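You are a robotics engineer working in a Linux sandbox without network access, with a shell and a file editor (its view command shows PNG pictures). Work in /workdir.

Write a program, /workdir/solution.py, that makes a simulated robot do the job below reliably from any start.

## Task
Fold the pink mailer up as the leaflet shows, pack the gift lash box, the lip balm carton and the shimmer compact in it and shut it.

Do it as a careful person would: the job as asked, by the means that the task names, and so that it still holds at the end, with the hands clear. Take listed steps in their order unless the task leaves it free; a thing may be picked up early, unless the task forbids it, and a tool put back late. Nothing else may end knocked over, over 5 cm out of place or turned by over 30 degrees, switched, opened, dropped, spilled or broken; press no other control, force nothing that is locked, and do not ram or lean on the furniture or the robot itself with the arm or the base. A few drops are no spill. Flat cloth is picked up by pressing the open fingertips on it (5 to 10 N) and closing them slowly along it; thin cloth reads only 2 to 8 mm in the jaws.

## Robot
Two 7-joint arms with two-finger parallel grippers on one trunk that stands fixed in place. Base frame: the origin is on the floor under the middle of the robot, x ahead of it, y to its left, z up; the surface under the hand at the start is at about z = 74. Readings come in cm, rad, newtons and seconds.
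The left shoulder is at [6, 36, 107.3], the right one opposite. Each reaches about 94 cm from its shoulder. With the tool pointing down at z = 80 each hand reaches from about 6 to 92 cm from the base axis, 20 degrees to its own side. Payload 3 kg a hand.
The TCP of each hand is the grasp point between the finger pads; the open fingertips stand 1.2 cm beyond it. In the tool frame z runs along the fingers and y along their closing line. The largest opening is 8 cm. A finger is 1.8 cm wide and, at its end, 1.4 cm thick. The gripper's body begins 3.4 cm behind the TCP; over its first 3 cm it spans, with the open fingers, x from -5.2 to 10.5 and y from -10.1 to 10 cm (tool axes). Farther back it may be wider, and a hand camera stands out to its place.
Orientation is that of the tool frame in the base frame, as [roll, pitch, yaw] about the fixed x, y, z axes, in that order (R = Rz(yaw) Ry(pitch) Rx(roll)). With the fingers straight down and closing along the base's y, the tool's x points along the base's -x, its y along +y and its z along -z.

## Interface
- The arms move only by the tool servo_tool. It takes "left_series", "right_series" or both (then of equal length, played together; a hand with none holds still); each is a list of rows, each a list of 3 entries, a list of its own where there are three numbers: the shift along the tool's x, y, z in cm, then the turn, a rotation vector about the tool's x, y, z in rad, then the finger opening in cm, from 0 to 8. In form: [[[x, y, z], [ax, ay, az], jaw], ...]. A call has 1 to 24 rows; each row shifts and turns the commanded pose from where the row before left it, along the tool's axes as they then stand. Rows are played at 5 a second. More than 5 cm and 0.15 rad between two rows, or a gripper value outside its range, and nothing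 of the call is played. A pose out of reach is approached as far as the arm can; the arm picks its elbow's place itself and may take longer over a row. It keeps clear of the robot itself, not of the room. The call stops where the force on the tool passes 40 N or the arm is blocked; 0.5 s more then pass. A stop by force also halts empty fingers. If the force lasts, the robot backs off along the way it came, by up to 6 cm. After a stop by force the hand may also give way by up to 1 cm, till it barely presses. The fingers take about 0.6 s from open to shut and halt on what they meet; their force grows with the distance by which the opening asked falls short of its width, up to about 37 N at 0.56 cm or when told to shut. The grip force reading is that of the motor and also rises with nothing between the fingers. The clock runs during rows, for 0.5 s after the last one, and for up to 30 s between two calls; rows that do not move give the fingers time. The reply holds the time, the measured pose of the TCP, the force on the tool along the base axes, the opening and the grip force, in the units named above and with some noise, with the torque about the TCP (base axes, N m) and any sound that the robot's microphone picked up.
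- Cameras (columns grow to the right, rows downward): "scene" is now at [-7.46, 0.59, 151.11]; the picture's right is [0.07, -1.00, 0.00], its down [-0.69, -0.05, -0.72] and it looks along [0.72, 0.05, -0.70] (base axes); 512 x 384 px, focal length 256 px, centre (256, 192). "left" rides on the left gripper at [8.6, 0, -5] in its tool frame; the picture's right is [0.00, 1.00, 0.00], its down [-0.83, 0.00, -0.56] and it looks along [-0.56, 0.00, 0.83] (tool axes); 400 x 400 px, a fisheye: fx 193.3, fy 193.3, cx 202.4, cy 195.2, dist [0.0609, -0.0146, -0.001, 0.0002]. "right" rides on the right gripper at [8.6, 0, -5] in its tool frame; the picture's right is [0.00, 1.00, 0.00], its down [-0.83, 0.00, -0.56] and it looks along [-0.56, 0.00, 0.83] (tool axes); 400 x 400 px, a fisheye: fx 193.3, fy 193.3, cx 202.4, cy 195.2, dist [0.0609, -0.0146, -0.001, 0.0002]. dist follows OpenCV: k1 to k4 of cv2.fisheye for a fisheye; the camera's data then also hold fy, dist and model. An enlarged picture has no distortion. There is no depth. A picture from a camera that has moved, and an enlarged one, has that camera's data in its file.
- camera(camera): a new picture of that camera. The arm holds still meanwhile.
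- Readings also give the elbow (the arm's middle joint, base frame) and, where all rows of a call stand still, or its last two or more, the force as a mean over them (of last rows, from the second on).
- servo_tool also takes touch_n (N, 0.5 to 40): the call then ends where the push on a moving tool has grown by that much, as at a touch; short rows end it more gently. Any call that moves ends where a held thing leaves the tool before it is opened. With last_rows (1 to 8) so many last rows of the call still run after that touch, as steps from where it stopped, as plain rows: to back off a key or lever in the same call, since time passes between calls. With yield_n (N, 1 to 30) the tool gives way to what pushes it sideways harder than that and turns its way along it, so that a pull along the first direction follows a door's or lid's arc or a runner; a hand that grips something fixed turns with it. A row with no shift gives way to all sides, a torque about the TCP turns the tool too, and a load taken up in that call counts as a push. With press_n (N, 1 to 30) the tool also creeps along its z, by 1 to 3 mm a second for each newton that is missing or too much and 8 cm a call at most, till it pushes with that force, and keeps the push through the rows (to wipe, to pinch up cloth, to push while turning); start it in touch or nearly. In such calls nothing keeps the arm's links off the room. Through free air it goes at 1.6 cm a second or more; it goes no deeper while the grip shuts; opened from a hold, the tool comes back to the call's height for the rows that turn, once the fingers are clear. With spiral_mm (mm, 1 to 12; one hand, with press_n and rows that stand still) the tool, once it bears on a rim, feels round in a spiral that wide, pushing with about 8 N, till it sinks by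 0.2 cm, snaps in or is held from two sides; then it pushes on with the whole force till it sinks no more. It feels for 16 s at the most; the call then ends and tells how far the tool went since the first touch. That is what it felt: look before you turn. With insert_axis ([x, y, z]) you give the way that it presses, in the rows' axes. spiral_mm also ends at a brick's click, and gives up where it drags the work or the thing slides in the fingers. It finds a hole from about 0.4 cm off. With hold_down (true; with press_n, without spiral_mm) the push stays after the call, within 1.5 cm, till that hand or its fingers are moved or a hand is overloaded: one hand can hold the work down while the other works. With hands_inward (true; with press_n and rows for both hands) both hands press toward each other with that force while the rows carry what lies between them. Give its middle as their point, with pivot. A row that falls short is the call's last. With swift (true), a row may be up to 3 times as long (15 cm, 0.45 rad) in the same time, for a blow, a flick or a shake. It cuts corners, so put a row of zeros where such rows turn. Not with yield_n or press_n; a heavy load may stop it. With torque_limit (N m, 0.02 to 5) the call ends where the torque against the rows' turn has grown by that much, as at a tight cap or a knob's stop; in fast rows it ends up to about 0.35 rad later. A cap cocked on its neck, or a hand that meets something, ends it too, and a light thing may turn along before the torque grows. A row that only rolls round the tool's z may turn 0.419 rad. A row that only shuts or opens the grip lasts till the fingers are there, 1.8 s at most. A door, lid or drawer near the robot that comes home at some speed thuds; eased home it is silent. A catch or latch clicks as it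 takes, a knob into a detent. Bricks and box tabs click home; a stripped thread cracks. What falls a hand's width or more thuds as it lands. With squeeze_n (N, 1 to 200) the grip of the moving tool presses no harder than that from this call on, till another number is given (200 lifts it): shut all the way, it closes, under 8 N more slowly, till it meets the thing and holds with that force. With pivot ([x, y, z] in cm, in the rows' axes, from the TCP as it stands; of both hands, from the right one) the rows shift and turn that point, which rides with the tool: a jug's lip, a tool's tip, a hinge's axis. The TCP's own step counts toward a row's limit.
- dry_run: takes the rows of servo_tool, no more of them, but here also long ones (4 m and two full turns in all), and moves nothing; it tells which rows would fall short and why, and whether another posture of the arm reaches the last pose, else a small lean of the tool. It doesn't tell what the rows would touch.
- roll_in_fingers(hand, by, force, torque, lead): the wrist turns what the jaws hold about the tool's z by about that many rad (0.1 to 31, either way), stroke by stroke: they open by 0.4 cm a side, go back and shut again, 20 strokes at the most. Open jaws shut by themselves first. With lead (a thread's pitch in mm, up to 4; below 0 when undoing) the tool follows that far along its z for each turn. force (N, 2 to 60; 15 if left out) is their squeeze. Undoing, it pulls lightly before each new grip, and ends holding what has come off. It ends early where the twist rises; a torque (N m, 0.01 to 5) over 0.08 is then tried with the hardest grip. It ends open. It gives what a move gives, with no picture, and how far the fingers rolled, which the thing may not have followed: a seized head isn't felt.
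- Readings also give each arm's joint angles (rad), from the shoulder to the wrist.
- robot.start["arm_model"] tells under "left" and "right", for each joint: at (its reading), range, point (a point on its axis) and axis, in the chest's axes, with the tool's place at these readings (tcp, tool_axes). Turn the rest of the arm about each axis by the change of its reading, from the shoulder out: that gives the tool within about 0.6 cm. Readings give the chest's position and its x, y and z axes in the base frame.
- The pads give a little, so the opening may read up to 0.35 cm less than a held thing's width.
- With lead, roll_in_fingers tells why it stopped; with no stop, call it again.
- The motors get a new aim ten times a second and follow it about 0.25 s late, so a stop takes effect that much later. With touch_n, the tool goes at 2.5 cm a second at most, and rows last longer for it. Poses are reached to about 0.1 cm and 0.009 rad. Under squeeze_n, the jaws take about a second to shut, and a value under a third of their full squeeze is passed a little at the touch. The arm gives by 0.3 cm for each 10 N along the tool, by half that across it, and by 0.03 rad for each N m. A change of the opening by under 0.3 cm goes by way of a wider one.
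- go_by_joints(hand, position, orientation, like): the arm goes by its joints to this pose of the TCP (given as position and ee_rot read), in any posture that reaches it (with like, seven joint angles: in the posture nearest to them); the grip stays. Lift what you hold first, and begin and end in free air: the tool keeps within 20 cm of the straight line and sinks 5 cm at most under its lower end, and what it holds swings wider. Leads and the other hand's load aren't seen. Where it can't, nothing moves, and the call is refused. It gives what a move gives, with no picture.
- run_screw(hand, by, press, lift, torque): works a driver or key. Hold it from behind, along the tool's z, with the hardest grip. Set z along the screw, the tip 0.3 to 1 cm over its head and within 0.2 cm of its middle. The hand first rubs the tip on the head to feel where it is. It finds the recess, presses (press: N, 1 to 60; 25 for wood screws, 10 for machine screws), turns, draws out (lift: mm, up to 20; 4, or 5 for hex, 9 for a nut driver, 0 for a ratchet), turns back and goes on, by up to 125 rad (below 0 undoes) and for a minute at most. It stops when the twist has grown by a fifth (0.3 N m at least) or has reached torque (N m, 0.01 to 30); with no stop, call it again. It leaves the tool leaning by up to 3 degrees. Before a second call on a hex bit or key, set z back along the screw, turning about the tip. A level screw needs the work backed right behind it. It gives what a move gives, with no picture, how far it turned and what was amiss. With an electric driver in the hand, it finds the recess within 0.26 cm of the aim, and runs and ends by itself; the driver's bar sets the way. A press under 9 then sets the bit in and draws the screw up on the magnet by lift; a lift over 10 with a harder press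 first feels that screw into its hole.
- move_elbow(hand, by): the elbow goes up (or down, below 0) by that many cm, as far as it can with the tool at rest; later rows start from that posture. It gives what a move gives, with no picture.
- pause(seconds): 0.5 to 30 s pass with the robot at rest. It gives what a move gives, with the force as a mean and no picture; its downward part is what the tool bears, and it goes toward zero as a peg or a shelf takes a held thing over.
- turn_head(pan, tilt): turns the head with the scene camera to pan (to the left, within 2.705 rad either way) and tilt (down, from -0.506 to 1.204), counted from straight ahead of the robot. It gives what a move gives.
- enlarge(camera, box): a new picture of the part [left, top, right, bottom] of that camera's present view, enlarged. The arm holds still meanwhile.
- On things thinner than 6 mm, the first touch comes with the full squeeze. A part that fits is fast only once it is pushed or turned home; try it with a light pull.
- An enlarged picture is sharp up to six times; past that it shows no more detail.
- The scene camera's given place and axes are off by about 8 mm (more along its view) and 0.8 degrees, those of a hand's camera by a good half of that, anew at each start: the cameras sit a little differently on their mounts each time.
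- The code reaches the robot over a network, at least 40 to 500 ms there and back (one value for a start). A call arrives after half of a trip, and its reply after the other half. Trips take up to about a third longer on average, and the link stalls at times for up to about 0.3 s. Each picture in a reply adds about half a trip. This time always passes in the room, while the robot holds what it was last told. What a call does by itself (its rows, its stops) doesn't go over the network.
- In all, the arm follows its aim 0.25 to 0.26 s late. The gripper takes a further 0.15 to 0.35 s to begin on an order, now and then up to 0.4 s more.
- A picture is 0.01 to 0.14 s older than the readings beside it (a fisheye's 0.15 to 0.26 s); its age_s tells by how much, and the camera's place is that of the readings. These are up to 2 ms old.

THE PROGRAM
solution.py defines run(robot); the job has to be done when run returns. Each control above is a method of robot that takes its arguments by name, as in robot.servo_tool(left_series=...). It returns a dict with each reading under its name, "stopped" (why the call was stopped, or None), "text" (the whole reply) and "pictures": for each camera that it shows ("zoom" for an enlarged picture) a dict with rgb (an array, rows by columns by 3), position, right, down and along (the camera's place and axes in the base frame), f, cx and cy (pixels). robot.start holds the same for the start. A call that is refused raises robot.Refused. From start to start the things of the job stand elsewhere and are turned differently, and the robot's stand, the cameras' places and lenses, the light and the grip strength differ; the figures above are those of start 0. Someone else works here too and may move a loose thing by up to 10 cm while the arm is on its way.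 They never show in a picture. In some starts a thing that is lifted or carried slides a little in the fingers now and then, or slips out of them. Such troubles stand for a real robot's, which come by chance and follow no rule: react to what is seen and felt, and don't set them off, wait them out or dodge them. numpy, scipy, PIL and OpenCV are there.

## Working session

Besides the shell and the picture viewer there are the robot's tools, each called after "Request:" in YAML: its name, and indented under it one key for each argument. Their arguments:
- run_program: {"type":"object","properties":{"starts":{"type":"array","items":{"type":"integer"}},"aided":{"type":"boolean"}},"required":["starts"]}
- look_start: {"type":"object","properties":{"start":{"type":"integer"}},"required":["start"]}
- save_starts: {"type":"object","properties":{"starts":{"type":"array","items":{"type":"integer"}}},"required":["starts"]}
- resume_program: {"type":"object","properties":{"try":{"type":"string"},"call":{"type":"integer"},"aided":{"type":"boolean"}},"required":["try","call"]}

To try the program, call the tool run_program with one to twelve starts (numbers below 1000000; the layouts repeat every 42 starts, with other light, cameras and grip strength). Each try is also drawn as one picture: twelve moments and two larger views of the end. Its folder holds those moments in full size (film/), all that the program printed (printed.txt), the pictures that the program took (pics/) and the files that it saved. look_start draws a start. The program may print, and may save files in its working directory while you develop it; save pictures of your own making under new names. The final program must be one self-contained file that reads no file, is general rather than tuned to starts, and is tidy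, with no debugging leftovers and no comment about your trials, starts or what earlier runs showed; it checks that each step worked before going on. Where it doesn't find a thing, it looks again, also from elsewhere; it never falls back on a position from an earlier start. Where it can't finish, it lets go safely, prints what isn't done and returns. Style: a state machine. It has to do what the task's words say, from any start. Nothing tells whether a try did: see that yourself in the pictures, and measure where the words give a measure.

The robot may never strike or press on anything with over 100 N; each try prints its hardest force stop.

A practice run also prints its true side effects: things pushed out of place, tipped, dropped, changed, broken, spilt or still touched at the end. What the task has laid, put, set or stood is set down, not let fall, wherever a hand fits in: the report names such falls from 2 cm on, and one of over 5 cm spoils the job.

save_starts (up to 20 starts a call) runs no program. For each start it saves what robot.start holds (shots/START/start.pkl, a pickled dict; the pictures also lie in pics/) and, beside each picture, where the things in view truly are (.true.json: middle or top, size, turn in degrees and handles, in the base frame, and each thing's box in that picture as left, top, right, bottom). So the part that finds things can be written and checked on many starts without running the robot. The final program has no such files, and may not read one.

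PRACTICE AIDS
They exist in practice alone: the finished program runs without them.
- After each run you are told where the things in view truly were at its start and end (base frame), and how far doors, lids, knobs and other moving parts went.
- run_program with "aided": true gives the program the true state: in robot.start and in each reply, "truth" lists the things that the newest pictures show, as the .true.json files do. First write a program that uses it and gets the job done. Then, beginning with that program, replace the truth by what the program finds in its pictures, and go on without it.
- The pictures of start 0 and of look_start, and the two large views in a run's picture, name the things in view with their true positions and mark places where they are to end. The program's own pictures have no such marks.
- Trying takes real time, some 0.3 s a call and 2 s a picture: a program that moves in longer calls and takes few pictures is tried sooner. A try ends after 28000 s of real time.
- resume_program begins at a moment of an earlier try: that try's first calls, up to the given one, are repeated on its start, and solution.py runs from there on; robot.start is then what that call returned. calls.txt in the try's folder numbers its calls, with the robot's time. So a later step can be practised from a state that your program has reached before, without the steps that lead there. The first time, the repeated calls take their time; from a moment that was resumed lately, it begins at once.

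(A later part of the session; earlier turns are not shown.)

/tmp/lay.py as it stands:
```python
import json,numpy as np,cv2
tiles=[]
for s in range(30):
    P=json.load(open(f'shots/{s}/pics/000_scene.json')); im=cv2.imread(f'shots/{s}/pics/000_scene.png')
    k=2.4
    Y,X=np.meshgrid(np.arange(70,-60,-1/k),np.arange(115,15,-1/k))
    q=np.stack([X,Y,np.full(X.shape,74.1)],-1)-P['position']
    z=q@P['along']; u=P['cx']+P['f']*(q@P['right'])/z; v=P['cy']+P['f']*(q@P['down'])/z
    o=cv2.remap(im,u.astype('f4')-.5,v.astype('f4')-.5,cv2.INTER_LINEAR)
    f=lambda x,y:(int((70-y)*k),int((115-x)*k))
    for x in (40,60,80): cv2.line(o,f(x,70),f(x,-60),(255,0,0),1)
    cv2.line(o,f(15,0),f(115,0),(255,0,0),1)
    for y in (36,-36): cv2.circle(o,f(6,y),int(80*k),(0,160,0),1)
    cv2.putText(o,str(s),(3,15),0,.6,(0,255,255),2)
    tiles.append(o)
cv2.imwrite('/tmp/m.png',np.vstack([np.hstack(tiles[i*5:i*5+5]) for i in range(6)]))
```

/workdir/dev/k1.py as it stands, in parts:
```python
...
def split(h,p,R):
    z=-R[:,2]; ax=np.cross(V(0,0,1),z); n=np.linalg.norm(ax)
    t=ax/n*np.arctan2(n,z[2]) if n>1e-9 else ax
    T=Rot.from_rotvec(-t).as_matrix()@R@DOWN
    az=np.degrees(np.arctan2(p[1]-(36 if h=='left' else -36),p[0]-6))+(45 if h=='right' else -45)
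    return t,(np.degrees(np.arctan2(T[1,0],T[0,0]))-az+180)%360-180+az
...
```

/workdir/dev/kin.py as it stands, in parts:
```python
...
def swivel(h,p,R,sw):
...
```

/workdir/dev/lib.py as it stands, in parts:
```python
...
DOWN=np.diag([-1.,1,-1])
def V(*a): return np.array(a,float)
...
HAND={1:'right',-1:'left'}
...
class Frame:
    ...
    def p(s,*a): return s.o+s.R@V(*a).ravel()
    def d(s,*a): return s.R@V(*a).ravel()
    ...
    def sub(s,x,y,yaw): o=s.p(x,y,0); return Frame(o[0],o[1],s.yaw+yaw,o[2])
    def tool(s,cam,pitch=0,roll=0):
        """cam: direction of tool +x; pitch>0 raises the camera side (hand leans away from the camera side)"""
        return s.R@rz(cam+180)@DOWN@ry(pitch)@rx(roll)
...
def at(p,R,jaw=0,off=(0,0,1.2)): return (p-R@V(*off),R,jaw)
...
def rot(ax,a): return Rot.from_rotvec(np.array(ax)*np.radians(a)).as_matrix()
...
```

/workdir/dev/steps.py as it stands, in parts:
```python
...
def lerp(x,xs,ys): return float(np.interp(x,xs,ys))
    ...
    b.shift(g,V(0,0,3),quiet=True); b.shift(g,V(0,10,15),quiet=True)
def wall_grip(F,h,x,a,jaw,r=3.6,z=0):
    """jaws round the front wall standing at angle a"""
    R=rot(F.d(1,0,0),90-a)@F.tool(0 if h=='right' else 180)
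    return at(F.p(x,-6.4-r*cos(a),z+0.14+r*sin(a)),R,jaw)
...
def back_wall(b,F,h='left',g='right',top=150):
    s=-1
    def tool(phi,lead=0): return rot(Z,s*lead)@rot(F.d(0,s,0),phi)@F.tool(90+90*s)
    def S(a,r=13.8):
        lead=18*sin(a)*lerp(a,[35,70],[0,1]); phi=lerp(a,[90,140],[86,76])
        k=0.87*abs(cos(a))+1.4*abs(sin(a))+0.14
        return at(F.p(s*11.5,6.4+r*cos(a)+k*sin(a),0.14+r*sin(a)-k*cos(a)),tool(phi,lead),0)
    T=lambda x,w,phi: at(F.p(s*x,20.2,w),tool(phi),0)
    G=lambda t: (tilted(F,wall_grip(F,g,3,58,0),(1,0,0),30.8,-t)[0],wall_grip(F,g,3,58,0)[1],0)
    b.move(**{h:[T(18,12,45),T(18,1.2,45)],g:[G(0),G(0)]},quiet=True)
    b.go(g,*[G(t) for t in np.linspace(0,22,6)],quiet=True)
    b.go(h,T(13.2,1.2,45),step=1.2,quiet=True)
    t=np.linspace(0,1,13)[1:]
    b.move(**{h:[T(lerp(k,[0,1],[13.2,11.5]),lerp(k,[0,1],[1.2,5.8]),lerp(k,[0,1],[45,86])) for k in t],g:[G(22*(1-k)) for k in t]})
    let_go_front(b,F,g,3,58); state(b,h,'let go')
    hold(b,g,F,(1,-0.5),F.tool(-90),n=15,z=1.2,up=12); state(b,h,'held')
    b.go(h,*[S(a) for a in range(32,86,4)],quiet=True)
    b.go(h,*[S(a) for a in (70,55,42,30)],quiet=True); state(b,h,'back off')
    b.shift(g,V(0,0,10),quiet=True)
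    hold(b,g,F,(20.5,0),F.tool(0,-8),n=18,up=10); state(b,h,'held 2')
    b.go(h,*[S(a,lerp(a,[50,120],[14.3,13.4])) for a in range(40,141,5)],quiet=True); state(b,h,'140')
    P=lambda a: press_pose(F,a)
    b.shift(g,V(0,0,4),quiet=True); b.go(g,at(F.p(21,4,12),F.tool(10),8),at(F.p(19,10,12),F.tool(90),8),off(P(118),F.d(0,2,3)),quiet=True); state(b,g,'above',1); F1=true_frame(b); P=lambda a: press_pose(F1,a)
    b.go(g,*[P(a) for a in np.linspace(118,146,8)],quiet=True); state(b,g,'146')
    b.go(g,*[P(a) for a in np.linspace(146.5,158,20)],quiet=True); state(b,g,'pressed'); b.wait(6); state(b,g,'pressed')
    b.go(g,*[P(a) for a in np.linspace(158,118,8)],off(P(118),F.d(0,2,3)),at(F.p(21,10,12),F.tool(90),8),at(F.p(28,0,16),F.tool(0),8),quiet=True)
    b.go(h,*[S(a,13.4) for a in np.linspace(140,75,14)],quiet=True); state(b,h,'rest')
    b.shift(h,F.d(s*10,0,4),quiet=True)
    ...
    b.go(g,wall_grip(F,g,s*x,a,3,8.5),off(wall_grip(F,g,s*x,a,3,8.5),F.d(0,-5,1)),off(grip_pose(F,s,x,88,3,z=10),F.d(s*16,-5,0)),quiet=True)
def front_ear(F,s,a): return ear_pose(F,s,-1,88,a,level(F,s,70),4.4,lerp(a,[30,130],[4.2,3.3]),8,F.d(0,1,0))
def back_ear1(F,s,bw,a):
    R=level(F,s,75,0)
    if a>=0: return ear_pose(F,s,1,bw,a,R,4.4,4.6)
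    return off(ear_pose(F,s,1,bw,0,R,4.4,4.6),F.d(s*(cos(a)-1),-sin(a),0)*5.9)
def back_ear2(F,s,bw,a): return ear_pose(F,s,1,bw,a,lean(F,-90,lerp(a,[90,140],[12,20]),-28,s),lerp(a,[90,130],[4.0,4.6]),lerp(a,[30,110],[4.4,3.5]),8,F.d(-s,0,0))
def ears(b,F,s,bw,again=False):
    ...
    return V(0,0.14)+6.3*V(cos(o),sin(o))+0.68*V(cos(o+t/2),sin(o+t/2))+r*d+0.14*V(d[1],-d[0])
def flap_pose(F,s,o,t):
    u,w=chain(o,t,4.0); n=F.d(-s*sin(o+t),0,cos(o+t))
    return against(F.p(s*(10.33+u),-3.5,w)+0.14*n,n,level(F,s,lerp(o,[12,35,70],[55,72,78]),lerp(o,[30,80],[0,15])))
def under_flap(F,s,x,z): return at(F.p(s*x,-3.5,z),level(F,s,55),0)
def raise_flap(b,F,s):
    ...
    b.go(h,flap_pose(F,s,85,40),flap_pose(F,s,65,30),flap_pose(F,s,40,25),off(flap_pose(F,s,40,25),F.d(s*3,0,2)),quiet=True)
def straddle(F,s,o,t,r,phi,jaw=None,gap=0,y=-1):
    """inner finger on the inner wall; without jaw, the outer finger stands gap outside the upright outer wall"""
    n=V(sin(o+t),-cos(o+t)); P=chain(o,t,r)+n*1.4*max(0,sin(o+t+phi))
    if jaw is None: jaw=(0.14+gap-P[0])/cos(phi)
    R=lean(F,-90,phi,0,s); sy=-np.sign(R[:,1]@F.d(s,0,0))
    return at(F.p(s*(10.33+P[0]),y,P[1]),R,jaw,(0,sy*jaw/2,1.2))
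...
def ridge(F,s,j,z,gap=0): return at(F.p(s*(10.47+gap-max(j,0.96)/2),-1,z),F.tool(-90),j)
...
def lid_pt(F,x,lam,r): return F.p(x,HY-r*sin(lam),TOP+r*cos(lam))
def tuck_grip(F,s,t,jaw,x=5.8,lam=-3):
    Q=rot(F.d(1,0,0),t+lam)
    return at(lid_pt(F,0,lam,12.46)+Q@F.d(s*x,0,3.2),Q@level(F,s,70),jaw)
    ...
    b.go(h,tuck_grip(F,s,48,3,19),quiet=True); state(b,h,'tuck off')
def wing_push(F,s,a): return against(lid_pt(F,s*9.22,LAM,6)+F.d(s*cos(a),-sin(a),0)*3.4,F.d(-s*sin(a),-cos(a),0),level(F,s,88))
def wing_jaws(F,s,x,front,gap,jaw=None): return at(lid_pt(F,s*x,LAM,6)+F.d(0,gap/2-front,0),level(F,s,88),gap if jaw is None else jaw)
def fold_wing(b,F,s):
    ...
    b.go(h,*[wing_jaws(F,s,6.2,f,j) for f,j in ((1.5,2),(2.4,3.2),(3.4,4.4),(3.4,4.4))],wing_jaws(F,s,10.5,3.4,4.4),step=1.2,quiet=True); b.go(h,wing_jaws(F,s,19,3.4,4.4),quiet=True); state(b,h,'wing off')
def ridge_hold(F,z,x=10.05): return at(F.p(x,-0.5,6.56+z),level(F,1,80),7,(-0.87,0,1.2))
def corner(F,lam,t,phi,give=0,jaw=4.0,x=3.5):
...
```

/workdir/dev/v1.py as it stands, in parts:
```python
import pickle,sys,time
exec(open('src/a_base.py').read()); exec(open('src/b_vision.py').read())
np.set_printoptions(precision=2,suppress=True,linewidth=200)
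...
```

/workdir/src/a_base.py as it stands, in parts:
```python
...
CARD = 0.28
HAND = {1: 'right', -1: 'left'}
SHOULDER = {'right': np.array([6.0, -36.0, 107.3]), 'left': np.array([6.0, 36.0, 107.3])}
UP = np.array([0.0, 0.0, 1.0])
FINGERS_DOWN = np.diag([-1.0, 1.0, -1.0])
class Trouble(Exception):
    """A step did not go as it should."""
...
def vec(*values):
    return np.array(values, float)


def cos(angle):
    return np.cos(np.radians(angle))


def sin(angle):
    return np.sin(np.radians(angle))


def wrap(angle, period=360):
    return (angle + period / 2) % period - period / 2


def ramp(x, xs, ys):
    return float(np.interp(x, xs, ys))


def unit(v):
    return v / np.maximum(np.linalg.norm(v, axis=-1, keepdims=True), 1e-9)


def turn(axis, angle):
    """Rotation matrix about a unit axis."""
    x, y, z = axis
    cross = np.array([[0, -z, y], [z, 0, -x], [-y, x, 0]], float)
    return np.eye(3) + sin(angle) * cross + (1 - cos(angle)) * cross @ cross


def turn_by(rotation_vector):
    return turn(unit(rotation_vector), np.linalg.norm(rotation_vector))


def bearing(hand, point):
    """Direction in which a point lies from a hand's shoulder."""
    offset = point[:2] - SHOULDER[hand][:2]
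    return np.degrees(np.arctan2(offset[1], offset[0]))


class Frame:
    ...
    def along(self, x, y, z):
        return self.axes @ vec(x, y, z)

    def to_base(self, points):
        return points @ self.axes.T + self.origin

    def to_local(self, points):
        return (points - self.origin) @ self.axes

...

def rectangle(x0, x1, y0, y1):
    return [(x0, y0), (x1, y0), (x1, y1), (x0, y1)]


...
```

```bash
cd /workdir && python3 dev/lay.py && python3 - <<'E'
import json
for s in range(30):
    T={}
    for c in ['scene','left','right']:
        for t in json.load(open(f'shots/{s}/pics/000_{c}.true.json'))['things']: T[t['name']]=t
    m=T['pink mailer']
    o=' '.join(f"{n.split()[-1][:4]}({t['centre'][0]:.0f},{t['centre'][1]:.0f},{t['yaw']:.0f})" for n,t in T.items() if 'size' in t and 'mailer' not in n)
    print(s,f"({m['centre'][0]:.0f},{m['centre'][1]:.0f},{m['yaw']:.0f})",o)
E
```

```text
0 (69,25,-5) box(62,-11,-152) cart(70,-7,-152) comp(78,-2,118) boar(70,-7,118)
1 (56,10,-86) box(70,-25,-7) cart(61,-24,-7) comp(52,-23,-97) boar(61,-24,-97)
2 (54,25,-91) box(56,-26,-152) cart(64,-22,-152) comp(72,-18,118) boar(64,-22,118)
3 (53,16,-73) box(64,-17,71) cart(61,-25,71) comp(58,-34,-19) boar(61,-25,-19)
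4 (49,5,-26) box(51,-22,10) cart(43,-23,10) comp(34,-25,-80) boar(43,-23,-80)
5 (44,10,-59) box(41,-32,173) cart(50,-33,173) comp(58,-34,83) boar(50,-33,83)
6 (60,22,-53) box(53,-13,-174) cart(62,-12,-174) comp(70,-11,96) boar(62,-12,96)
7 (52,6,-105) box(50,-44,-91) cart(50,-35,-91) comp(50,-26,179)
8 (56,13,-14) box(58,-21,150) cart(66,-26,150) comp(74,-30,60) boar(66,-26,60)
9 (59,-0,-11) box(42,-34,-79) cart(41,-26,-79) comp(39,-17,-169) boar(41,-26,-169)
10 (54,12,-85) box(50,-27,165) cart(58,-30,165) comp(67,-32,75) boar(58,-30,75)
11 (64,21,-61) box(67,-23,-180) cart(76,-23,-180) comp(85,-23,90)
12 (53,27,-149) box(61,-14,43) cart(54,-20,43) comp(48,-26,-47) boar(54,-20,-47)
13 (53,20,20) box(47,-11,-165) cart(55,-9,-165) comp(64,-6,105) boar(55,-9,105)
14 (56,10,-59) box(60,-27,75) cart(58,-36,75) comp(56,-44,-15) boar(58,-36,-15)
15 (52,14,-82) box(69,-14,98) cart(70,-22,98) comp(72,-31,8)
16 (40,17,-67) box(50,-18,64) cart(47,-26,64) comp(43,-34,-26) boar(47,-26,-26)
17 (41,29,-74) box(49,-26,-125) cart(54,-19,-125) comp(59,-12,145) boar(54,-19,145)
18 (49,9,-86) box(71,-11,91) cart(72,-19,91) comp(72,-28,1) boar(72,-19,1)
19 (60,14,-68) box(53,-21,-169) cart(61,-19,-169) comp(70,-17,101) boar(61,-19,101)
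20 (59,1,-4) box(47,-21,91) cart(47,-30,91) comp(48,-39,1) boar(47,-30,1)
21 (45,14,-39) box(52,-24,81) cart(51,-33,81) comp(50,-41,-9) boar(51,-33,-9)
22 (59,16,-46) box(84,-19,31) cart(76,-24,31) comp(69,-28,-59) boar(76,-24,-59)
23 (64,1,-25) box(52,-38,-109) cart(55,-30,-109) comp(58,-22,161) boar(55,-30,161)
24 (55,10,-55) box(46,-20,98) cart(48,-29,98) comp(49,-38,8) boar(48,-29,8)
25 (62,16,17) box(65,-10,43) cart(59,-16,43) comp(52,-22,-47) boar(59,-16,-47)
26 (55,11,28) box(46,-14,111) cart(49,-23,111) comp(52,-31,21) boar(49,-23,21)
27 (55,8,-87) box(57,-28,118) cart(62,-36,118) comp(66,-43,28) boar(62,-36,28)
28 (51,16,-84) box(38,-28,137) cart(44,-34,137) comp(51,-40,47) boar(44,-34,47)
29 (43,26,-84) box(36,-24,165) cart(45,-26,165) comp(54,-29,75) boar(45,-26,75)
```

View /tmp/lay.png

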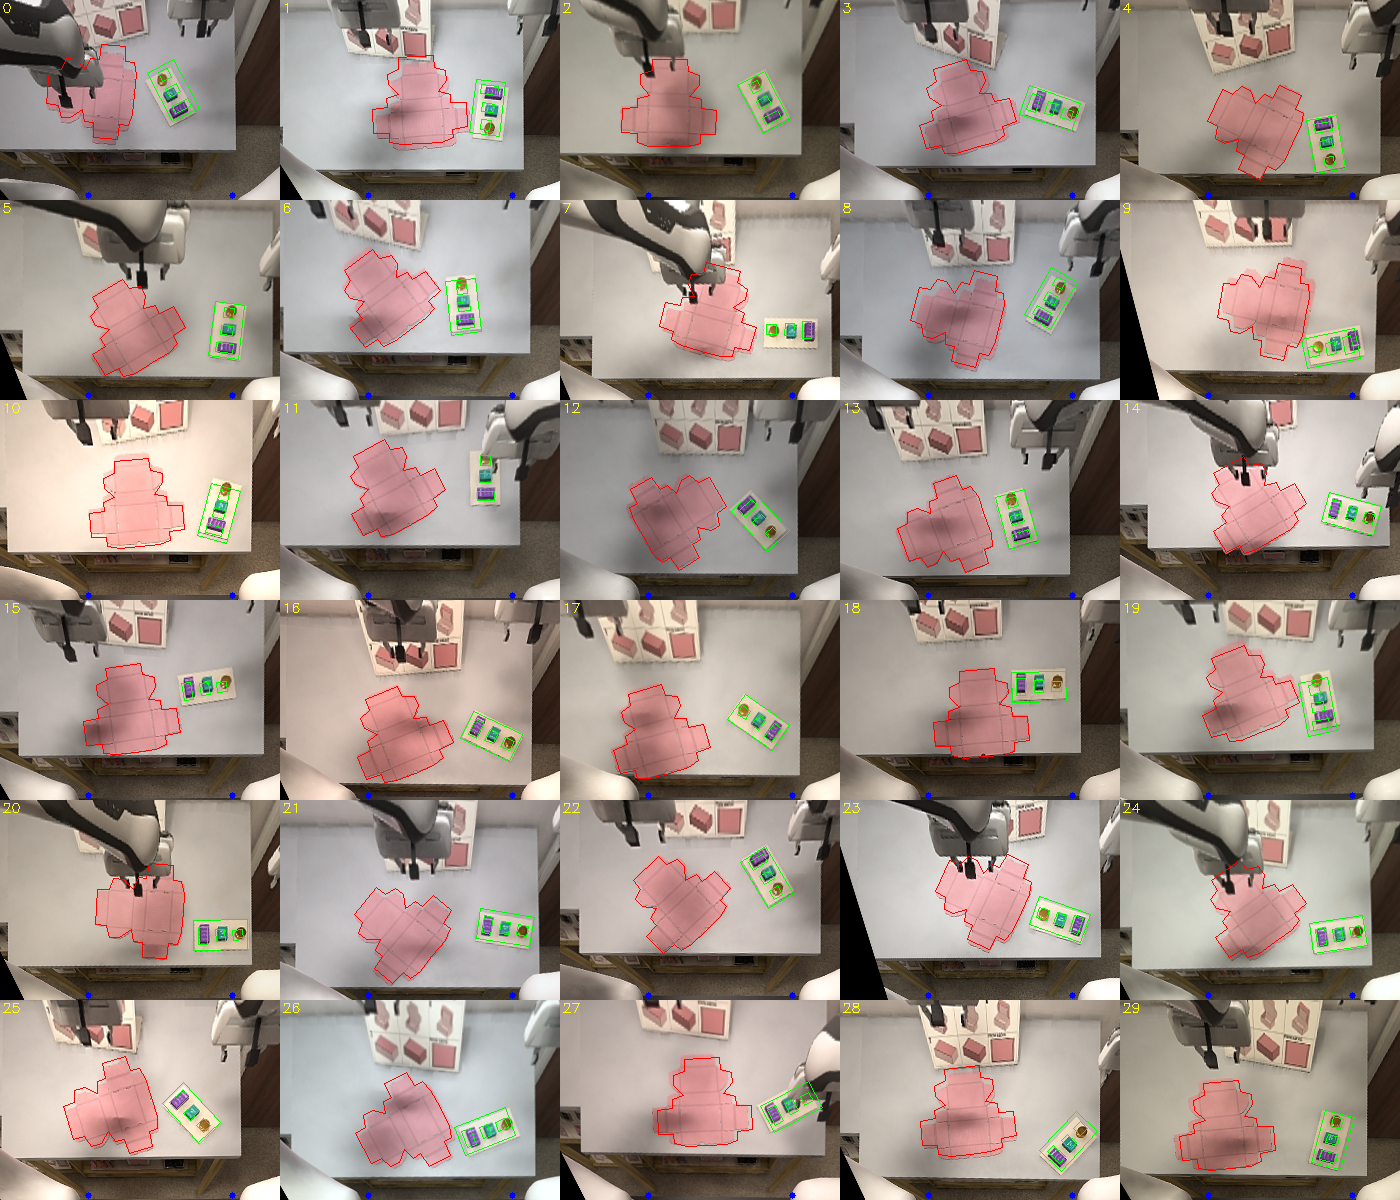

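```bash
cd /workdir && grep -n "hold(b,g" runs/029_start1/solution.py runs/031_start1/solution.py | cut -c1-200; grep -n -A3 "def tool" runs/031_start1/solution.py; grep -v '^ *$' runs/029_start1/printed.txt | head -20 | cut -c1-170; ls runs/029_start1/film runs/029_start1/pics | head -40; cat dev/k1.py | head -30
```

```text
runs/029_start1/solution.py:161:    hold(b,g,F,(-3.5,3),F.tool(90,-35),n=20,side=F.d(0,-3,0))
runs/029_start1/solution.py:186:    hold(b,g,F,(3,-0.5),F.tool(-90),n=15)
runs/029_start1/solution.py:199:    hold(b,g,F,(20.5,0),F.tool(0,-8),n=20,up=10); state(b,h,'held')
runs/031_start1/solution.py:172:    hold(b,g,F,(-3.5,3),F.tool(90,-35),n=20,side=F.d(0,-3,0))
runs/031_start1/solution.py:211:    hold(b,g,F,(1,-0.5),F.tool(-90),n=15,z=1.0,up=12); state(b,h,'held')
runs/031_start1/solution.py:216:    hold(b,g,F,(20.5,0),F.tool(0,-8),n=20,up=10); state(b,h,'held')
97:    def tool(s,cam,pitch=0,roll=0):
98-        """cam: direction of tool +x; pitch>0 raises the camera side (hand leans away from the camera side)"""
99-        return s.R@rz(cam+180)@DOWN@ry(pitch)@rx(roll)
100-    def __repr__(s): return f'Frame({s.o[0]:.2f},{s.o[1]:.2f},{s.yaw:.2f})'
Frame(55.93,10.00,-85.50)
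#4 t=11.5 l e [ 0.4  -0.1   0.03] 0.5d F [2.4, 1.9, 18.2] w 8.02 
   press [6.22 7.47 0.07] [6.44 1.5  1.7 ]
   press [6.21 7.46 0.07] [6.35 1.71 1.  ]
   press [6.14 7.51 0.05] [8.46 2.95 3.2 ]
   B in [6.08 2.74 0.04] [6.7  0.98 0.8 ]
   [fw up]#13 [56.3, 10.0, 74.1] -85.0 tilt 0 fw=88 L [ 4.9  1.3 20.4] R [-2.7  0.2  3.6]
#15 t=40.9 l e [-0.44  0.02 -0.98] 0.4d F [1.0, 0.4, 0.2] w 8.02 
   snap#18 [56.3, 10.0, 74.1] -85.0 tilt 0 fw=48 rfe=0 low=0 lwt=-0 lbe=0 liw=-0 lfe=0 row=0 rwt=-0 bw=0 llw=0
#21 t=51.4 r e [-0.01 -0.19 -0.02] 0.3d F [1.8, 0.2, 2.5] w 0.26 
#22 t=56.0 r e [-0.18 -0.02 -0.02] 0.4d F [-0.8, -1.2, 2.4] w 0.24 
   snap#27 [48.4, 24.0, 74.2] -90.0 tilt 0 rfe=0 llw=0 lbe=0 liw=-0 lwt=-0 rwt=-0 riw=-0 row=0 low=0 fw=48 l=0
Frame(48.42,24.03,-89.72) 27
#30 t=73.4 r e [0.13 0.   0.04] 0.4d F [1.4, -0.7, 14.9] w 8.0 
#32 t=80.4 l e [-0.13  0.55  9.49] 17.9d F [-0.7, 0.0, 1.2] w 0.0 
#37 t=104.3 l e [-0.42  1.01  5.03] 16.4d F [-0.7, -0.4, -1.2] w 0.0 
   press [5.89 1.44 5.02] [-0.4  0.7 -1.2]
#40 t=117.3 l e [0.37 3.58 4.02] 17.2d F [0.0, 0.6, -0.3] w 0.0 
   press [8.22 0.57 3.93] [ 0.6 -0.  -0.3]
#43 t=131.0 l e [0.14 2.58 2.7 ] 15.8d F [0.0, -1.1, 0.9] w 0.0 
runs/029_start1/film:
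00_0s.png
01_12s.png
02_34s.png
03_43s.png
04_56s.png
05_69s.png
06_91s.png
07_103s.png
08_117s.png
09_137s.png
10_164s.png
11_174s.png

runs/029_start1/pics:
000_left.json
000_left.png
000_right.json
000_right.png
000_scene.json
000_scene.png
018_right.json
018_right.png
023_scene.json
023_scene.png
024_zoom.json
024_zoom.png
036_zoom.json
036_zoom.png
066_left.json
066_left.png
068_left.json
068_left.png
071_left.json
071_left.png
074_left.json
074_left.png
081_left.json
081_left.png
084_left.json
exec(open('/workdir/dev/geo.py').read()); exec(open('/workdir/dev/kin.py').read())
import json
def split(h,p,R):
    z=-R[:,2]; ax=np.cross(V(0,0,1),z); n=np.linalg.norm(ax)
    t=ax/n*np.arctan2(n,z[2]) if n>1e-9 else ax
    T=Rot.from_rotvec(-t).as_matrix()@R@DOWN
    az=np.degrees(np.arctan2(p[1]-(36 if h=='left' else -36),p[0]-6))+(45 if h=='right' else -45)
    return t,(np.degrees(np.arctan2(T[1,0],T[0,0]))-az+180)%360-180+az
def caps(h,q):
    p,R,_,P=ARM[h].fk(q); z=R[:,2]
    L=[(P[3],P[4],6.5),(P[4],P[6]-z*10.7,5.5),(P[6]-z*12,p-z*11,4.8)]
    return np.vstack([np.c_[np.linspace(a,b,10),np.full(10,r)] for a,b,r in L])
def gap(qa,qb):
    A=caps('left',qa);B=caps('right',qb); return (np.linalg.norm(A[:,None,:3]-B[None,:,:3],axis=2)-A[:,None,3]-B[None,:,3]).min()
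def marg(h,q): l=ARM[h].lim; return min((q-l[:,0]).min(),(l[:,1]-q).min(),q[5],q[3]-0.6)
LAY=[]
for s in range(30):
    T={}
    for c in ['scene','left','right']:
        for t in json.load(open(f'shots/{s}/pics/000_{c}.true.json'))['things']: T[t['name']]=t
    m=T['pink mailer']; LAY.append((s,Frame(*m['centre'][:2],m['yaw']),T))
def run_path(h,W):
    w=(V(40,50 if h=='left' else -48,103),DOWN,8); q=swivel(h,w[0],w[1],0); Q=[];worst=0;m=9
    for x in W:
        q,e=follow(h,q,[x]); Q.append(q); worst=max(worst,e); m=min(m,marg(h,q))
    return Q,worst,m
if __name__=='__main__':
  for s,F,T in sorted(LAY,key=lambda l:l[1].yaw):
    if s not in (12,7,2,18,17,16,29,11,5,22,4,23,8,9,0,20,25,13,26): continue
    out=''
```

View /workdir/runs/029_start1/film/02_34s.png

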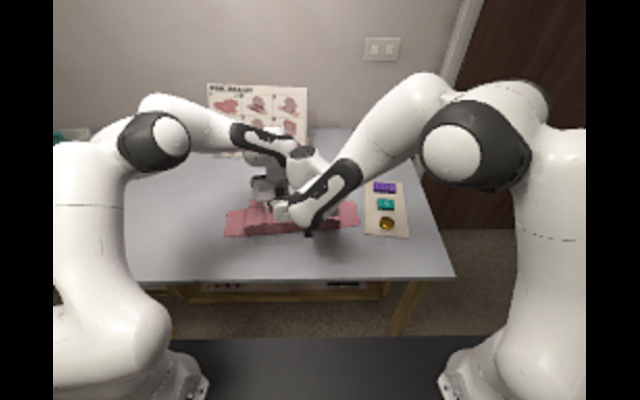

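```bash
cd /workdir && python3 - <<'E'
exec(open('dev/lib.py').read())
F=Frame(0,0,0,0)
R=F.tool(90,-35); print(R, 'z',R[:,2],'x',R[:,0])
E
sed -n 1,12p runs/029_start1/calls.txt | cut -c1-250; cat runs/029_start1/pics/018_right.json | head -30 | tr -d '\n ' | cut -c1-600
```

```text
[[ 0.    1.   -0.  ]
 [ 0.82 -0.   -0.57]
 [-0.57  0.   -0.82]] z [-0.   -0.57 -0.82] x [ 0.    0.82 -0.57]
1 5.6 s servo_tool
2 7.4 s servo_tool
3 8.9 s servo_tool
4 11.5 s servo_tool
5 15.7 s servo_tool
6 20.7 s servo_tool
7 21.9 s servo_tool
8 23.1 s servo_tool
9 26.4 s servo_tool
10 31.2 s servo_tool
11 34.2 s servo_tool
12 37.0 s pause
{"position":[40.56,3.65,85.47],"right":[-0.0836,0.9965,-0.0003],"down":[0.8244,0.0693,0.5618],"along":[0.5598,0.0467,-0.8273],"f":193.3,"cx":202.4,"cy":195.2,"fy":193.3,"dist":[0.0609,-0.0146,-0.001,0.0002],"model":"fisheye","age_s":0.176}
```

```bash
cd /workdir && python3 - <<'E'
exec(open('dev/lib.py').read()); exec(open('dev/steps.py').read()); exec(open('dev/kin.py').read())
for F in (Frame(47,24,-90),Frame(52,14,-90),Frame(52,34,-90),Frame(44,22,-90)):
  for s,sw in ((1,0),(-1,0),(-1,50)):
    h=HAND[s]; w=at(F.p(s*25,-5,16),F.tool(-90+30*s),8); q=swivel(h,w[0],w[1],sw); az=np.degrees(np.arctan2(w[0][1]+36*s,w[0][0]-6))
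    print(F,h,sw,q,'s*az',round(np.radians(s*az),2),'q7g',round(np.radians(s*(az-30*s)),2))
for s in (1,-1):
  for sw in (0,30): print(s,sw,swivel(HAND[s],V(38,-51*s,103),DOWN,sw))
E
```

```text
Frame(47.00,24.00,-90.00) right 0 [ 0.73  0.12  0.04  2.39 -0.01  0.64  0.25] s*az 0.77 q7g 0.25
Frame(47.00,24.00,-90.00) left 0 [-0.37 -0.2   0.02  2.77  0.01  0.57 -0.88] s*az -0.35 q7g -0.87
Frame(47.00,24.00,-90.00) left 50 [ 0.95 -0.86 -1.41  2.68 -1.08  1.02 -0.11] s*az -0.35 q7g -0.87
Frame(52.00,14.00,-90.00) right 0 [ 0.51  0.06  0.04  2.46 -0.    0.62  0.03] s*az 0.55 q7g 0.02
Frame(52.00,14.00,-90.00) left 0 [-0.1  -0.12  0.03  2.68  0.01  0.57 -0.6 ] s*az -0.07 q7g -0.6
Frame(52.00,14.00,-90.00) left 50 [ 1.33 -0.86 -1.48  2.59 -1.08  1.02  0.15] s*az -0.07 q7g -0.6
Frame(52.00,34.00,-90.00) right 0 [ 0.79  0.38  0.05  1.99 -0.02  0.77  0.32] s*az 0.83 q7g 0.31
Frame(52.00,34.00,-90.00) left 0 [-0.55  0.04  0.04  2.49 -0.    0.61 -1.03] s*az -0.51 q7g -1.03
Frame(52.00,34.00,-90.00) left 50 [-2.04  0.87  1.54  2.4  -1.07  1.05 -0.31] s*az -0.51 q7g -1.03
Frame(44.00,22.00,-90.00) right 0 [ 0.75  0.03  0.04  2.5  -0.    0.61  0.26] s*az 0.79 q7g 0.26
Frame(44.00,22.00,-90.00) left 0 [-0.33 -0.3   0.01  2.88  0.    0.57 -0.85] s*az -0.32 q7g -0.85
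Frame(44.00,22.00,-90.00) left 50 [ 0.84 -0.88 -1.32  2.79 -1.08  1.01 -0.09] s*az -0.32 q7g -0.85
1 0 [-0.44 -0.56  0.    2.73 -0.    0.97 -0.44]
1 30 [ 0.27 -0.72 -0.69  2.7  -0.49  1.08 -0.04]
-1 0 [-0.44 -0.56  0.    2.73 -0.    0.97 -0.44]
-1 30 [ 0.27 -0.72 -0.69  2.7  -0.49  1.08 -0.04]
```

```bash
cd /workdir
python3 - <<'E'
import re
p='src/a_base.py'; s=open(p).read()
s=s.replace("SHOULDER = {'right': np.array([6.0, -36.0, 107.3]), 'left': np.array([6.0, 36.0, 107.3])}","SHOULDER = {side: np.array([6.0, -36.0 * side, 107.3]) for side in HAND}")
s=s.replace('''def bearing(hand, point):
    """Direction in which a point lies from a hand's shoulder."""
    offset = point[:2] - SHOULDER[hand][:2]''','''def bearing(side, point):
    """Direction in which a point lies from a shoulder."""
    offset = point[:2] - SHOULDER[side][:2]''')
s=s.replace('''def rectangle(x0''','''def rectangle(x0''')
open(p,'w').write(s)
E
cat > src/d_arms.py <<'E'

# ---------------------------------------------------------------- the arms

class Pose:
    """A hand's grasp point, tool axes and opening."""

    BODY = np.array([(0, y, -6.8, 3.6) for y in (-7.5, -3.7, 0, 3.7, 7.5)] + [(0, 0, z, 5.3) for z in (-14, -21, -28)]
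                    + [(-2.6, 0, -7, 2.8), (5.5, 0, -5.2, 2), (8.8, 0, -5, 2.2)])

    def __init__(self, position, axes, jaw):
        self.position, self.axes, self.jaw = np.asarray(position, float), axes, float(jaw)

    @classmethod
    def by_tip(cls, point, axes, jaw=0.0, x=0.0, y=0.0):
        """The pose that has the point (x, y) of the fingertips' plane at this place."""
        return cls(point - axes @ vec(x, y, 1.2), axes, jaw)

    @classmethod
    def from_parts(cls, parts, jaw):
        return cls(parts[:3], turn_by(parts[3:6]) @ turn(UP, parts[6]) @ FINGERS_DOWN, jaw)

    def parts(self, side):
        """Place, lean and heading; the heading is counted so that the last joint stays in its range."""
        axis = np.cross(self.axes[:, 2], UP)
        lean = unit(axis) * np.degrees(np.arctan2(np.linalg.norm(axis), -self.axes[2, 2]))
        level = turn_by(-lean) @ self.axes @ FINGERS_DOWN
        middle = bearing(side, self.wrist()) + 30 * side
        return np.r_[self.position, lean, middle + wrap(np.degrees(np.arctan2(level[1, 0], level[0, 0])) - middle)]

    def tip(self, x=0.0, y=0.0):
        return self.position + self.axes @ vec(x, y, 1.2)

    def wrist(self):
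        return self.position - 20.7 * self.axes[:, 2]

    def stretch(self, side):
        return np.linalg.norm(self.wrist() - SHOULDER[side])

    def shifted(self, offset):
        return Pose(self.position + offset, self.axes, self.jaw)

    def raised(self, height):
        return self.shifted(height * UP)

    def backed(self, distance):
        return self.shifted(-distance * self.axes[:, 2])

    def opened(self, jaw):
        return Pose(self.position, self.axes, jaw)

    def turned(self, point, axis, angle):
        rotation = turn(axis, angle)
        return Pose(point + rotation @ (self.position - point), rotation @ self.axes, self.jaw)

    def carried(self, start, end):
        """The pose that is to the second frame what this one is to the first."""
        return Pose(end.to_base(start.to_local(self.position)), end.axes @ start.axes.T @ self.axes, self.jaw)

    def balls(self):
        """The hand's shape, as centres and radii."""
        fingers = [(0, way * (self.jaw / 2 + out), z, radius)
                   for way in (-1, 1) for out, z, radius in ((0.7, 0.2, 1.1), (1.3, -2, 1.6))]
        balls = np.vstack([self.BODY, fingers])
        return np.c_[balls[:, :3] @ self.axes.T + self.position, balls[:, 3]]


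class Arms:
    """Both arms, moved through poses; keeps the newest readings and the pose that each hand was last sent to."""

    def __init__(self, robot):
        self.robot, self.readings, self.clicks = robot, robot.start, 0
        self.aims = {side: self.pose(side).opened(min(8, self.width(side))) for side in HAND}

    def call(self, control, **arguments):
        reply = getattr(self.robot, control)(**arguments)
        if 'left_position' in reply:
            self.readings = reply
        self.clicks += sum(line.count('click') for line in reply['text'].splitlines() if line.startswith('heard'))
        return reply

    def read(self, side, name):
        return np.array(self.readings[f'{HAND[side]}_{name}'], float)

    def pose(self, side):
        return Pose(self.read(side, 'position'), Rotation.from_euler('xyz', self.read(side, 'ee_rot')).as_matrix(),
                    self.width(side))

    def width(self, side):
        return float(self.read(side, 'width'))

    def force(self, side):
        return self.read(side, 'contact_force')

    def balls(self):
        """The shape of both hands and forearms."""
        forearms = [np.linspace([*self.pose(side).backed(28).position, 7], [*self.read(side, 'elbow'), 8], 6)
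                    for side in HAND]
        return np.vstack(forearms + [self.pose(side).balls() for side in HAND])

    def wait(self, seconds):
        self.call('pause', seconds=seconds)

    def go(self, side, *poses, **options):
        self.move({side: poses}, **options)

    def grip(self, side, jaw, **options):
        self.go(side, self.aims[side].opened(jaw), **options)

    def move(self, paths, step=3.0, **options):
        """Takes the hands through their poses, in time with each other."""
        series, last = {side: [] for side in paths}, self.aims
        for poses in zip(*paths.values()):
            goals = dict(zip(paths, poses))
            ends = {side: (last[side].parts(side), goals[side].parts(side)) for side in paths}
            size = max(max(np.linalg.norm(end[:3] - start[:3]) / step, np.linalg.norm(end[3:] - start[3:]) / 6.3)
                       for start, end in ends.values())
            for side, (start, end) in ends.items():
                series[side] += [Pose.from_parts(parts, goals[side].jaw)
                                 for parts in np.linspace(start, end, max(1, int(np.ceil(size - 1e-6))) + 1)[1:]]
            last = goals
        while any(series.values()):
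            done = self.play({side: poses[:24] for side, poses in series.items()}, options)
            series = {side: poses[done:] for side, poses in series.items()}
        for side in paths:
            pose = self.pose(side)
            miss = np.linalg.norm(pose.position - last[side].position)
            if miss > 0.35 and np.linalg.norm(self.force(side)) < 2.8:
                self.aims[side] = pose.opened(last[side].jaw)
            if miss > 2.5:
                raise Trouble(f'the {HAND[side]} hand fell {miss:.0f} cm short')

    def play(self, series, options):
        """Sends one call's rows; gives the number of them that ran."""
        rows = {f'{HAND[side]}_series': [
            [((end.position - start.position) @ start.axes).tolist(),
             Rotation.from_matrix(start.axes.T @ end.axes).as_rotvec().tolist(), end.jaw]
            for start, end in zip([self.aims[side], *poses], poses)] for side, poses in series.items()}
        stopped = self.call('servo_tool', **rows, **options)['stopped']
        for side, poses in series.items():
            self.aims[side] = self.pose(side).opened(poses[-1].jaw) if stopped else poses[-1]
        if not stopped:
            return 24
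        row = re.search(r'row (\d+)', stopped)
        if 'left the tool' not in stopped:
            raise Trouble(f'a move was stopped ({stopped})')
        return min(max(1, int(row[1]) - 1), 24) if row else 24

    def bear(self, side, push):
        """Adjusts a hand that rests on something till it presses straight down this hard."""
        outward = turn(UP, bearing(side, self.aims[side].position))[:, 0]
        for _ in range(5):
            excess = self.force(side) - push * UP
            if abs(excess[2]) < 3 and np.hypot(*excess[:2]) < 4:
                return
            change = np.clip(excess / (40, 40, 22), -0.6, 0.5)
            self.go(side, self.aims[side].shifted(change + 0.3 * change[2] * outward), step=0.25)
        if self.force(side)[2] < push / 2:
            raise Trouble(f'the {HAND[side]} hand finds nothing to press on')

    def rest_on(self, side, pose, push):
        """Lowers the fingertips onto the card at this pose and presses."""
        self.go(side, pose.raised(0.8))
        self.go(side, pose.raised(-0.3), step=0.25)
        self.bear(side, push)

    def set_elbow(self, side, swing=0):
        """Gives an upright hand's arm its plain posture, or one with the elbow swung outward."""
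        aim = self.aims[side]
        facing = side * np.radians(bearing(side, aim.position))
        like = (vec(facing, 0.1, 0, 2.4, 0, 0.65, facing - side * np.radians(aim.parts(side)[6]))
                + swing / 50 * vec(1.3, -0.95, -1.35, 0.25, -1.05, 0.4, 0.72))
        if abs(self.read(side, 'joint angles') - like)[[0, 2, 4]].max() > 0.3:
            self.call('go_by_joints', hand=HAND[side], position=aim.position.tolist(), like=like.tolist(),
                      orientation=Rotation.from_matrix(aim.axes).as_euler('xyz').tolist())
E
cat > src/e_poses.py <<'E'

# ---------------------------------------------------------------- where the hands go

HELD = 88
RIDGE = 6.56


def leaning(frame, camera, right=0.0, back=0.0):
    """Tool axes with the camera's side turned this way in the frame and the wrist leaning right and back."""
    return turn_by(frame.along(-back, right, 0)) @ turn(UP, frame.yaw + camera + 180) @ FINGERS_DOWN


def from_side(frame, side, lean, forward=0.0):
    """Tool axes with the fingers pointing in from one side, the camera on top and the wrist swung forward."""
    return turn(UP, -side * forward) @ leaning(frame, 90 + 90 * side, right=side * lean)


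def against(point, normal, axes, jaw=0.0, finger=None):
    """Fingertips pushing along the normal on the card through this point; only one, if a direction names it."""
    local = normal @ axes
    corner = vec(0.87 * np.clip(8 * local[0], -1, 1), (1.4 if finger is None else 0.7) * np.clip(3 * local[1], -1, 1), 0)
    across = 0 if finger is None else np.sign(axes[:, 1] @ finger) * (jaw / 2 + 0.7)
    return Pose.by_tip(point - normal * (CARD / 2 + local @ corner), axes, jaw, y=across)


def aside(side):
    return Pose(vec(38, -51 * side, 103), FINGERS_DOWN, 8)


def lookout(frame, side):
    """Beside the mailer and clear of it, with the hand's camera on it."""
    square = Frame(frame.x, frame.y, -90)
    return Pose.by_tip(square.point(25 * side, -5, 16), leaning(square, 30 * side - 90), 8)


def on_floor(frame, x):
    """Holding the floor down from the lid's side."""
    return Pose.by_tip(frame.point(x, 3, CARD + 0.5), leaning(frame, 90, back=35), 8)


def at_edge(frame, x, finger, out, up, roll=0.0, swing=0.0, pry=0.0):
    """Open jaws at the front wall's edge, one finger's corner this far out from the crease and up from the table."""
    axes = turn(frame.along(1, 0, 0), pry) @ turn(UP, swing) @ leaning(frame, -90, right=-roll)
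    return Pose.by_tip(frame.point(x + 2.4 * finger, -6.4 - out, up), axes, 2, -0.87, -2.4 * finger)


def round_front(frame, side, x, angle, jaw=0.0):
    """Jaws round the front wall, which stands at this angle."""
    return Pose.by_tip(frame.point(x, -6.4 - 3.6 * cos(angle), CARD / 2 + 3.6 * sin(angle)),
                       leaning(frame, 90 - 90 * side, back=angle - 90), jaw)


def under_wing(frame, x, z, lean):
    return Pose.by_tip(frame.point(-x, 20.2, z), from_side(frame, -1, lean))


def behind_wing(frame, angle, radius=13.8):
    """The left fingers swinging the lid, and with it the back wall, by the left wing."""
    thickness = 0.87 * abs(cos(angle)) + 1.4 * abs(sin(angle)) + CARD / 2
    tip = frame.point(-11.5, 6.4 + radius * cos(angle) + thickness * sin(angle),
                      CARD / 2 + radius * sin(angle) - thickness * cos(angle))
    return Pose.by_tip(tip, from_side(frame, -1, ramp(angle, (90, 140), (86, 76)),
                                      -18 * sin(angle) * ramp(angle, (35, 70), (0, 1))))


def amid_floor(frame):
    return Pose.by_tip(frame.point(1, -0.5, 1.2), leaning(frame, -90), 8)


def on_right_flap(frame):
    return Pose.by_tip(frame.point(20.5, 0, CARD + 0.12), leaning(frame, 0, right=8), 8)


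def on_back(frame, angle):
    """The right fingertips pressing the back wall over toward the floor."""
    return against(frame.point(3, 6.4 + 5.2 * cos(angle), CARD / 2 + 5.2 * sin(angle)),
                   frame.along(0, -sin(angle), cos(angle)), leaning(frame, 90), 8)


def on_ear(frame, side, end, wall, angle, axes, height, radius, **jaws):
    """Pushing the ear of the front wall (end -1) or the back wall (end +1) inward."""
    up, inward = frame.along(0, end * cos(wall), sin(wall)), frame.along(0, -end * sin(wall), cos(wall))
    outward = frame.along(side, 0, 0)
    point = frame.point(10 * side, 6.4 * end, CARD / 2) + height * up
    return against(point + radius * (outward * cos(angle) + inward * sin(angle)),
                   inward * cos(angle) - outward * sin(angle), axes, **jaws)


def on_front_ear(frame, side, angle):
    return on_ear(frame, side, -1, HELD, angle, from_side(frame, side, 70), 4.4, ramp(angle, (30, 130), (4.2, 3.3)),
                  jaw=8, finger=frame.along(0, 1, 0))


def behind_back_ear(frame, side, wall, angle):
    """Level fingers that pass under the wing and bring the back ear forward."""
    behind = min(angle, 0)
    return on_ear(frame, side, 1, wall, max(angle, 0), from_side(frame, side, 75), 4.4, 4.6).shifted(
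        5.9 * frame.along(side * (cos(behind) - 1), -sin(behind), 0))


def on_back_ear(frame, side, wall, angle):
    axes = leaning(frame, -90, right=side * ramp(angle, (90, 140), (12, 20)), back=-28)
    return on_ear(frame, side, 1, wall, angle, axes, ramp(angle, (90, 130), (4.0, 4.6)),
                  ramp(angle, (30, 110), (4.4, 3.5)), jaw=8, finger=frame.along(-side, 0, 0))


def inner_wall_point(outer, top, radius):
    """Out from the side's crease and up, a point of the inner wall; top is the fold of both creases at the ridge."""
    way = vec(cos(outer + top), sin(outer + top))
    return (vec(0, CARD / 2) + 6.3 * vec(cos(outer), sin(outer)) + 0.68 * vec(cos(outer + top / 2), sin(outer + top / 2))
            + radius * way + CARD / 2 * vec(way[1], -way[0]))


def under_flap(frame, side, x, z):
    return Pose.by_tip(frame.point(side * x, -3.5, z), from_side(frame, side, 55))


def on_flap(frame, side, outer, top):
    out, up = inner_wall_point(outer, top, 4.0)
    normal = frame.along(-side * sin(outer + top), 0, cos(outer + top))
    return against(frame.point(side * (10.33 + out), -3.5, up) + CARD / 2 * normal, normal,
                   from_side(frame, side, ramp(outer, (12, 35, 70), (55, 72, 78)), ramp(outer, (30, 80), (0, 15))))


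def astride(frame, side, outer, top, radius, lean, gap=None):
    """One finger on the inner wall; with a gap, the other one stands that far outside the upright outer wall."""
    out, up = (inner_wall_point(outer, top, radius)
               + vec(sin(outer + top), -cos(outer + top)) * 1.4 * max(0, sin(outer + top + lean)))
    jaw = 5.6 if gap is None else (CARD / 2 + gap - out) / cos(lean)
    return Pose.by_tip(frame.point(side * (10.33 + out), -1, up), leaning(frame, -90, right=side * lean), jaw,
                       y=side * jaw / 2)


def round_ridge(frame, side, width, z, jaw=None):
    """Upright jaws round both walls of a side, centred for walls this wide."""
    return Pose.by_tip(frame.point(side * (10.47 - max(width, 0.96) / 2), -1, z), leaning(frame, -90),
                       width if jaw is None else jaw)


def over_slot(frame, x, z):
    return Pose.by_tip(frame.point(x, 0, z), leaning(frame, -90, right=-2.4 * x if abs(x) < 9 else 0))


def lid_point(frame, x, lid, radius):
    """A point of the lid, which leans this far forward from upright."""
    return frame.point(x, 6.89 - radius * sin(lid), 6.42 + radius * cos(lid))


def round_tuck(frame, lid, angle, jaw, x=5.8):
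    fold = turn(frame.along(1, 0, 0), lid + angle)
    return Pose.by_tip(lid_point(frame, 0, lid, 12.46) + fold @ frame.along(x, 0, 3.2), fold @ from_side(frame, 1, 70), jaw)


def on_wing(frame, side, lid, angle):
    return against(lid_point(frame, 9.22 * side, lid, 6) + 3.4 * frame.along(side * cos(angle), -sin(angle), 0),
                   frame.along(-side * sin(angle), -cos(angle), 0), from_side(frame, side, 88))


def round_wing(frame, side, lid, x, ahead, jaw):
    """Level jaws round the lid and its wing, the front finger this far ahead of the lid."""
    return Pose.by_tip(lid_point(frame, side * x, lid, 6) + frame.along(0, jaw / 2 - ahead, 0),
                       from_side(frame, side, 88), jaw)


def on_ridge(frame, z, x=10.05):
    """The right fingers lying on the right side's ridge."""
    return Pose.by_tip(frame.point(x, -0.5, RIDGE + z), from_side(frame, 1, 80), 7, x=-0.87)


def on_tuck(frame, lid, tuck, lean, slack):
    """The left hand's front finger drawing the lid down by its tuck flap."""
    slope = lid + tuck
    tip = (lid_point(frame, 3.5, lid, 12.46) + 2.9 * frame.along(0, -sin(slope), cos(slope)) + frame.along(0, slack, 0)
           + (CARD / 2 + 1.4 * max(0, cos(slope - lean))) * frame.along(0, cos(slope), sin(slope)))
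    return Pose.by_tip(tip, leaning(frame, 180, back=-lean), 4, y=-2)


def on_lid(frame, lid, lean, jaw):
    """The left hand's back finger on top of the lid."""
    tip = lid_point(frame, 3.5, lid, 9.2) + CARD / 2 * frame.along(0, cos(lid), sin(lid))
    return Pose.by_tip(tip, leaning(frame, 180, back=-lean), jaw, y=jaw / 2)
E
python3 - <<'E'
import numpy as np
D={}; exec(open('dev/lib.py').read(),D); exec(open('dev/steps.py').read(),D)
N={}
for f in ('a_base','d_arms','e_poses'): exec(open(f'src/{f}.py').read(),N)
F=D['Frame'](50,20,-80); f=N['Frame'](50,20,-80)
def cmp(n,w,p): print(n,np.abs(w[0]-p.position).max().round(3),np.abs(w[1]-p.axes).max().round(3),round(w[2]-p.jaw,3),end=' | ')
g=lambda n:N[n]; d=lambda n:D[n]
cmp('floor',D['at'](F.p(-3.5,3,.78),F.tool(90,-35),8),g('on_floor')(f,-3.5))
H=F.sub(0,-6.4,-90); rot=D['rot']; Z=D['Z']; R=rot(H.d(0,1,0),16)@rot(Z,-5)@rot(H.d(1,0,0),6)@H.tool(0)
cmp('B',D['at'](H.p(6,5-2.4,1),R,2,(-.87,2.4,1.2)),g('at_edge')(f,5,-1,6,1,6,-5,16))
for s in (1,-1):
    cmp('grip',d('wall_grip')(F,D['HAND'][s],3,58,5),g('round_front')(f,s,3,58,5))
    cmp('fe',d('front_ear')(F,s,70),g('on_front_ear')(f,s,70))
    for a in(-40,30): cmp('be1',d('back_ear1')(F,s,90,a),g('behind_back_ear')(f,s,90,a))
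    cmp('be2',d('back_ear2')(F,s,90,120),g('on_back_ear')(f,s,90,120))
    cmp('flap',d('flap_pose')(F,s,50,20),g('on_flap')(f,s,50,20))
    cmp('uf',d('under_flap')(F,s,22,2),g('under_flap')(f,s,22,2))
    cmp('str',d('straddle')(F,s,60,24,3.2,33,5.6),g('astride')(f,s,60,24,3.2,33))
    cmp('str',d('straddle')(F,s,90,120,3.2,13,gap=.05),g('astride')(f,s,90,120,3.2,13,.05))
    cmp('ridge',d('ridge')(F,s,2,2.5),g('round_ridge')(f,s,2,2.5))
    cmp('wing',d('wing_push')(F,s,40),g('on_wing')(f,s,-4.5,40))
    cmp('wj',d('wing_jaws')(F,s,6,3,3.7),g('round_wing')(f,s,-4.5,6,3,3.7))
cmp('press',d('press_pose')(F,150),g('on_back')(f,150))
cmp('tuck',d('tuck_grip')(F,1,40,0),g('round_tuck')(f,-3,40,0))
cmp('rh',d('ridge_hold')(F,1),g('on_ridge')(f,1))
for k in ((22,110,8,.1),(-4,30,0,0)): cmp('corner',d('corner')(F,*k),g('on_tuck')(f,*k))
cmp('lid',d('on_lid')(F,75,10,5),g('on_lid')(f,75,10,5))
s=-1;a=100;lerp=D['lerp'];sin=D['sin'];cos=D['cos'];r=13.8
lead=18*sin(a)*lerp(a,[35,70],[0,1]); phi=lerp(a,[90,140],[86,76]);k=0.87*abs(cos(a))+1.4*abs(sin(a))+0.14
cmp('S',D['at'](F.p(s*11.5,6.4+r*cos(a)+k*sin(a),0.14+r*sin(a)-k*cos(a)),rot(Z,s*lead)@rot(F.d(0,s,0),phi)@F.tool(90+90*s),0),g('behind_wing')(f,100))
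cmp('flaphold',D['at'](F.p(20.5,0,.4),F.tool(0,-8),8),g('on_right_flap')(f))
E
```

```text
floor 0.0 0.0 0.0 | B 0.0 0.0 0.0 | grip 0.0 0.0 0.0 | fe 0.0 0.0 0.0 | be1 0.0 0.0 0.0 | be1 0.0 0.0 0.0 | be2 0.0 0.0 0.0 | flap 0.0 0.0 0.0 | uf 0.0 0.0 0.0 | str 0.0 0.0 0.0 | str 0.0 0.0 0.0 | ridge 0.0 0.0 0.0 | wing 0.0 0.0 0.0 | wj 0.0 0.0 0.0 | grip 0.0 0.0 0.0 | fe 0.0 0.0 0.0 | be1 0.0 0.0 0.0 | be1 0.0 0.0 0.0 | be2 0.0 0.0 0.0 | flap 0.0 0.0 0.0 | uf 0.0 0.0 0.0 | str 0.0 0.0 0.0 | str 0.0 0.0 0.0 | ridge 0.0 0.0 0.0 | wing 0.0 0.0 0.0 | wj 0.0 0.0 0.0 | press 0.0 0.0 0.0 | tuck 0.0 0.0 0.0 | rh 0.0 0.0 0.0 | corner 0.0 0.0 0.0 | corner 0.0 0.0 0.0 | lid 0.0 0.0 0.0 | S 0.0 0.0 0.0 | flaphold 0.0 0.0 0.0 | 
```

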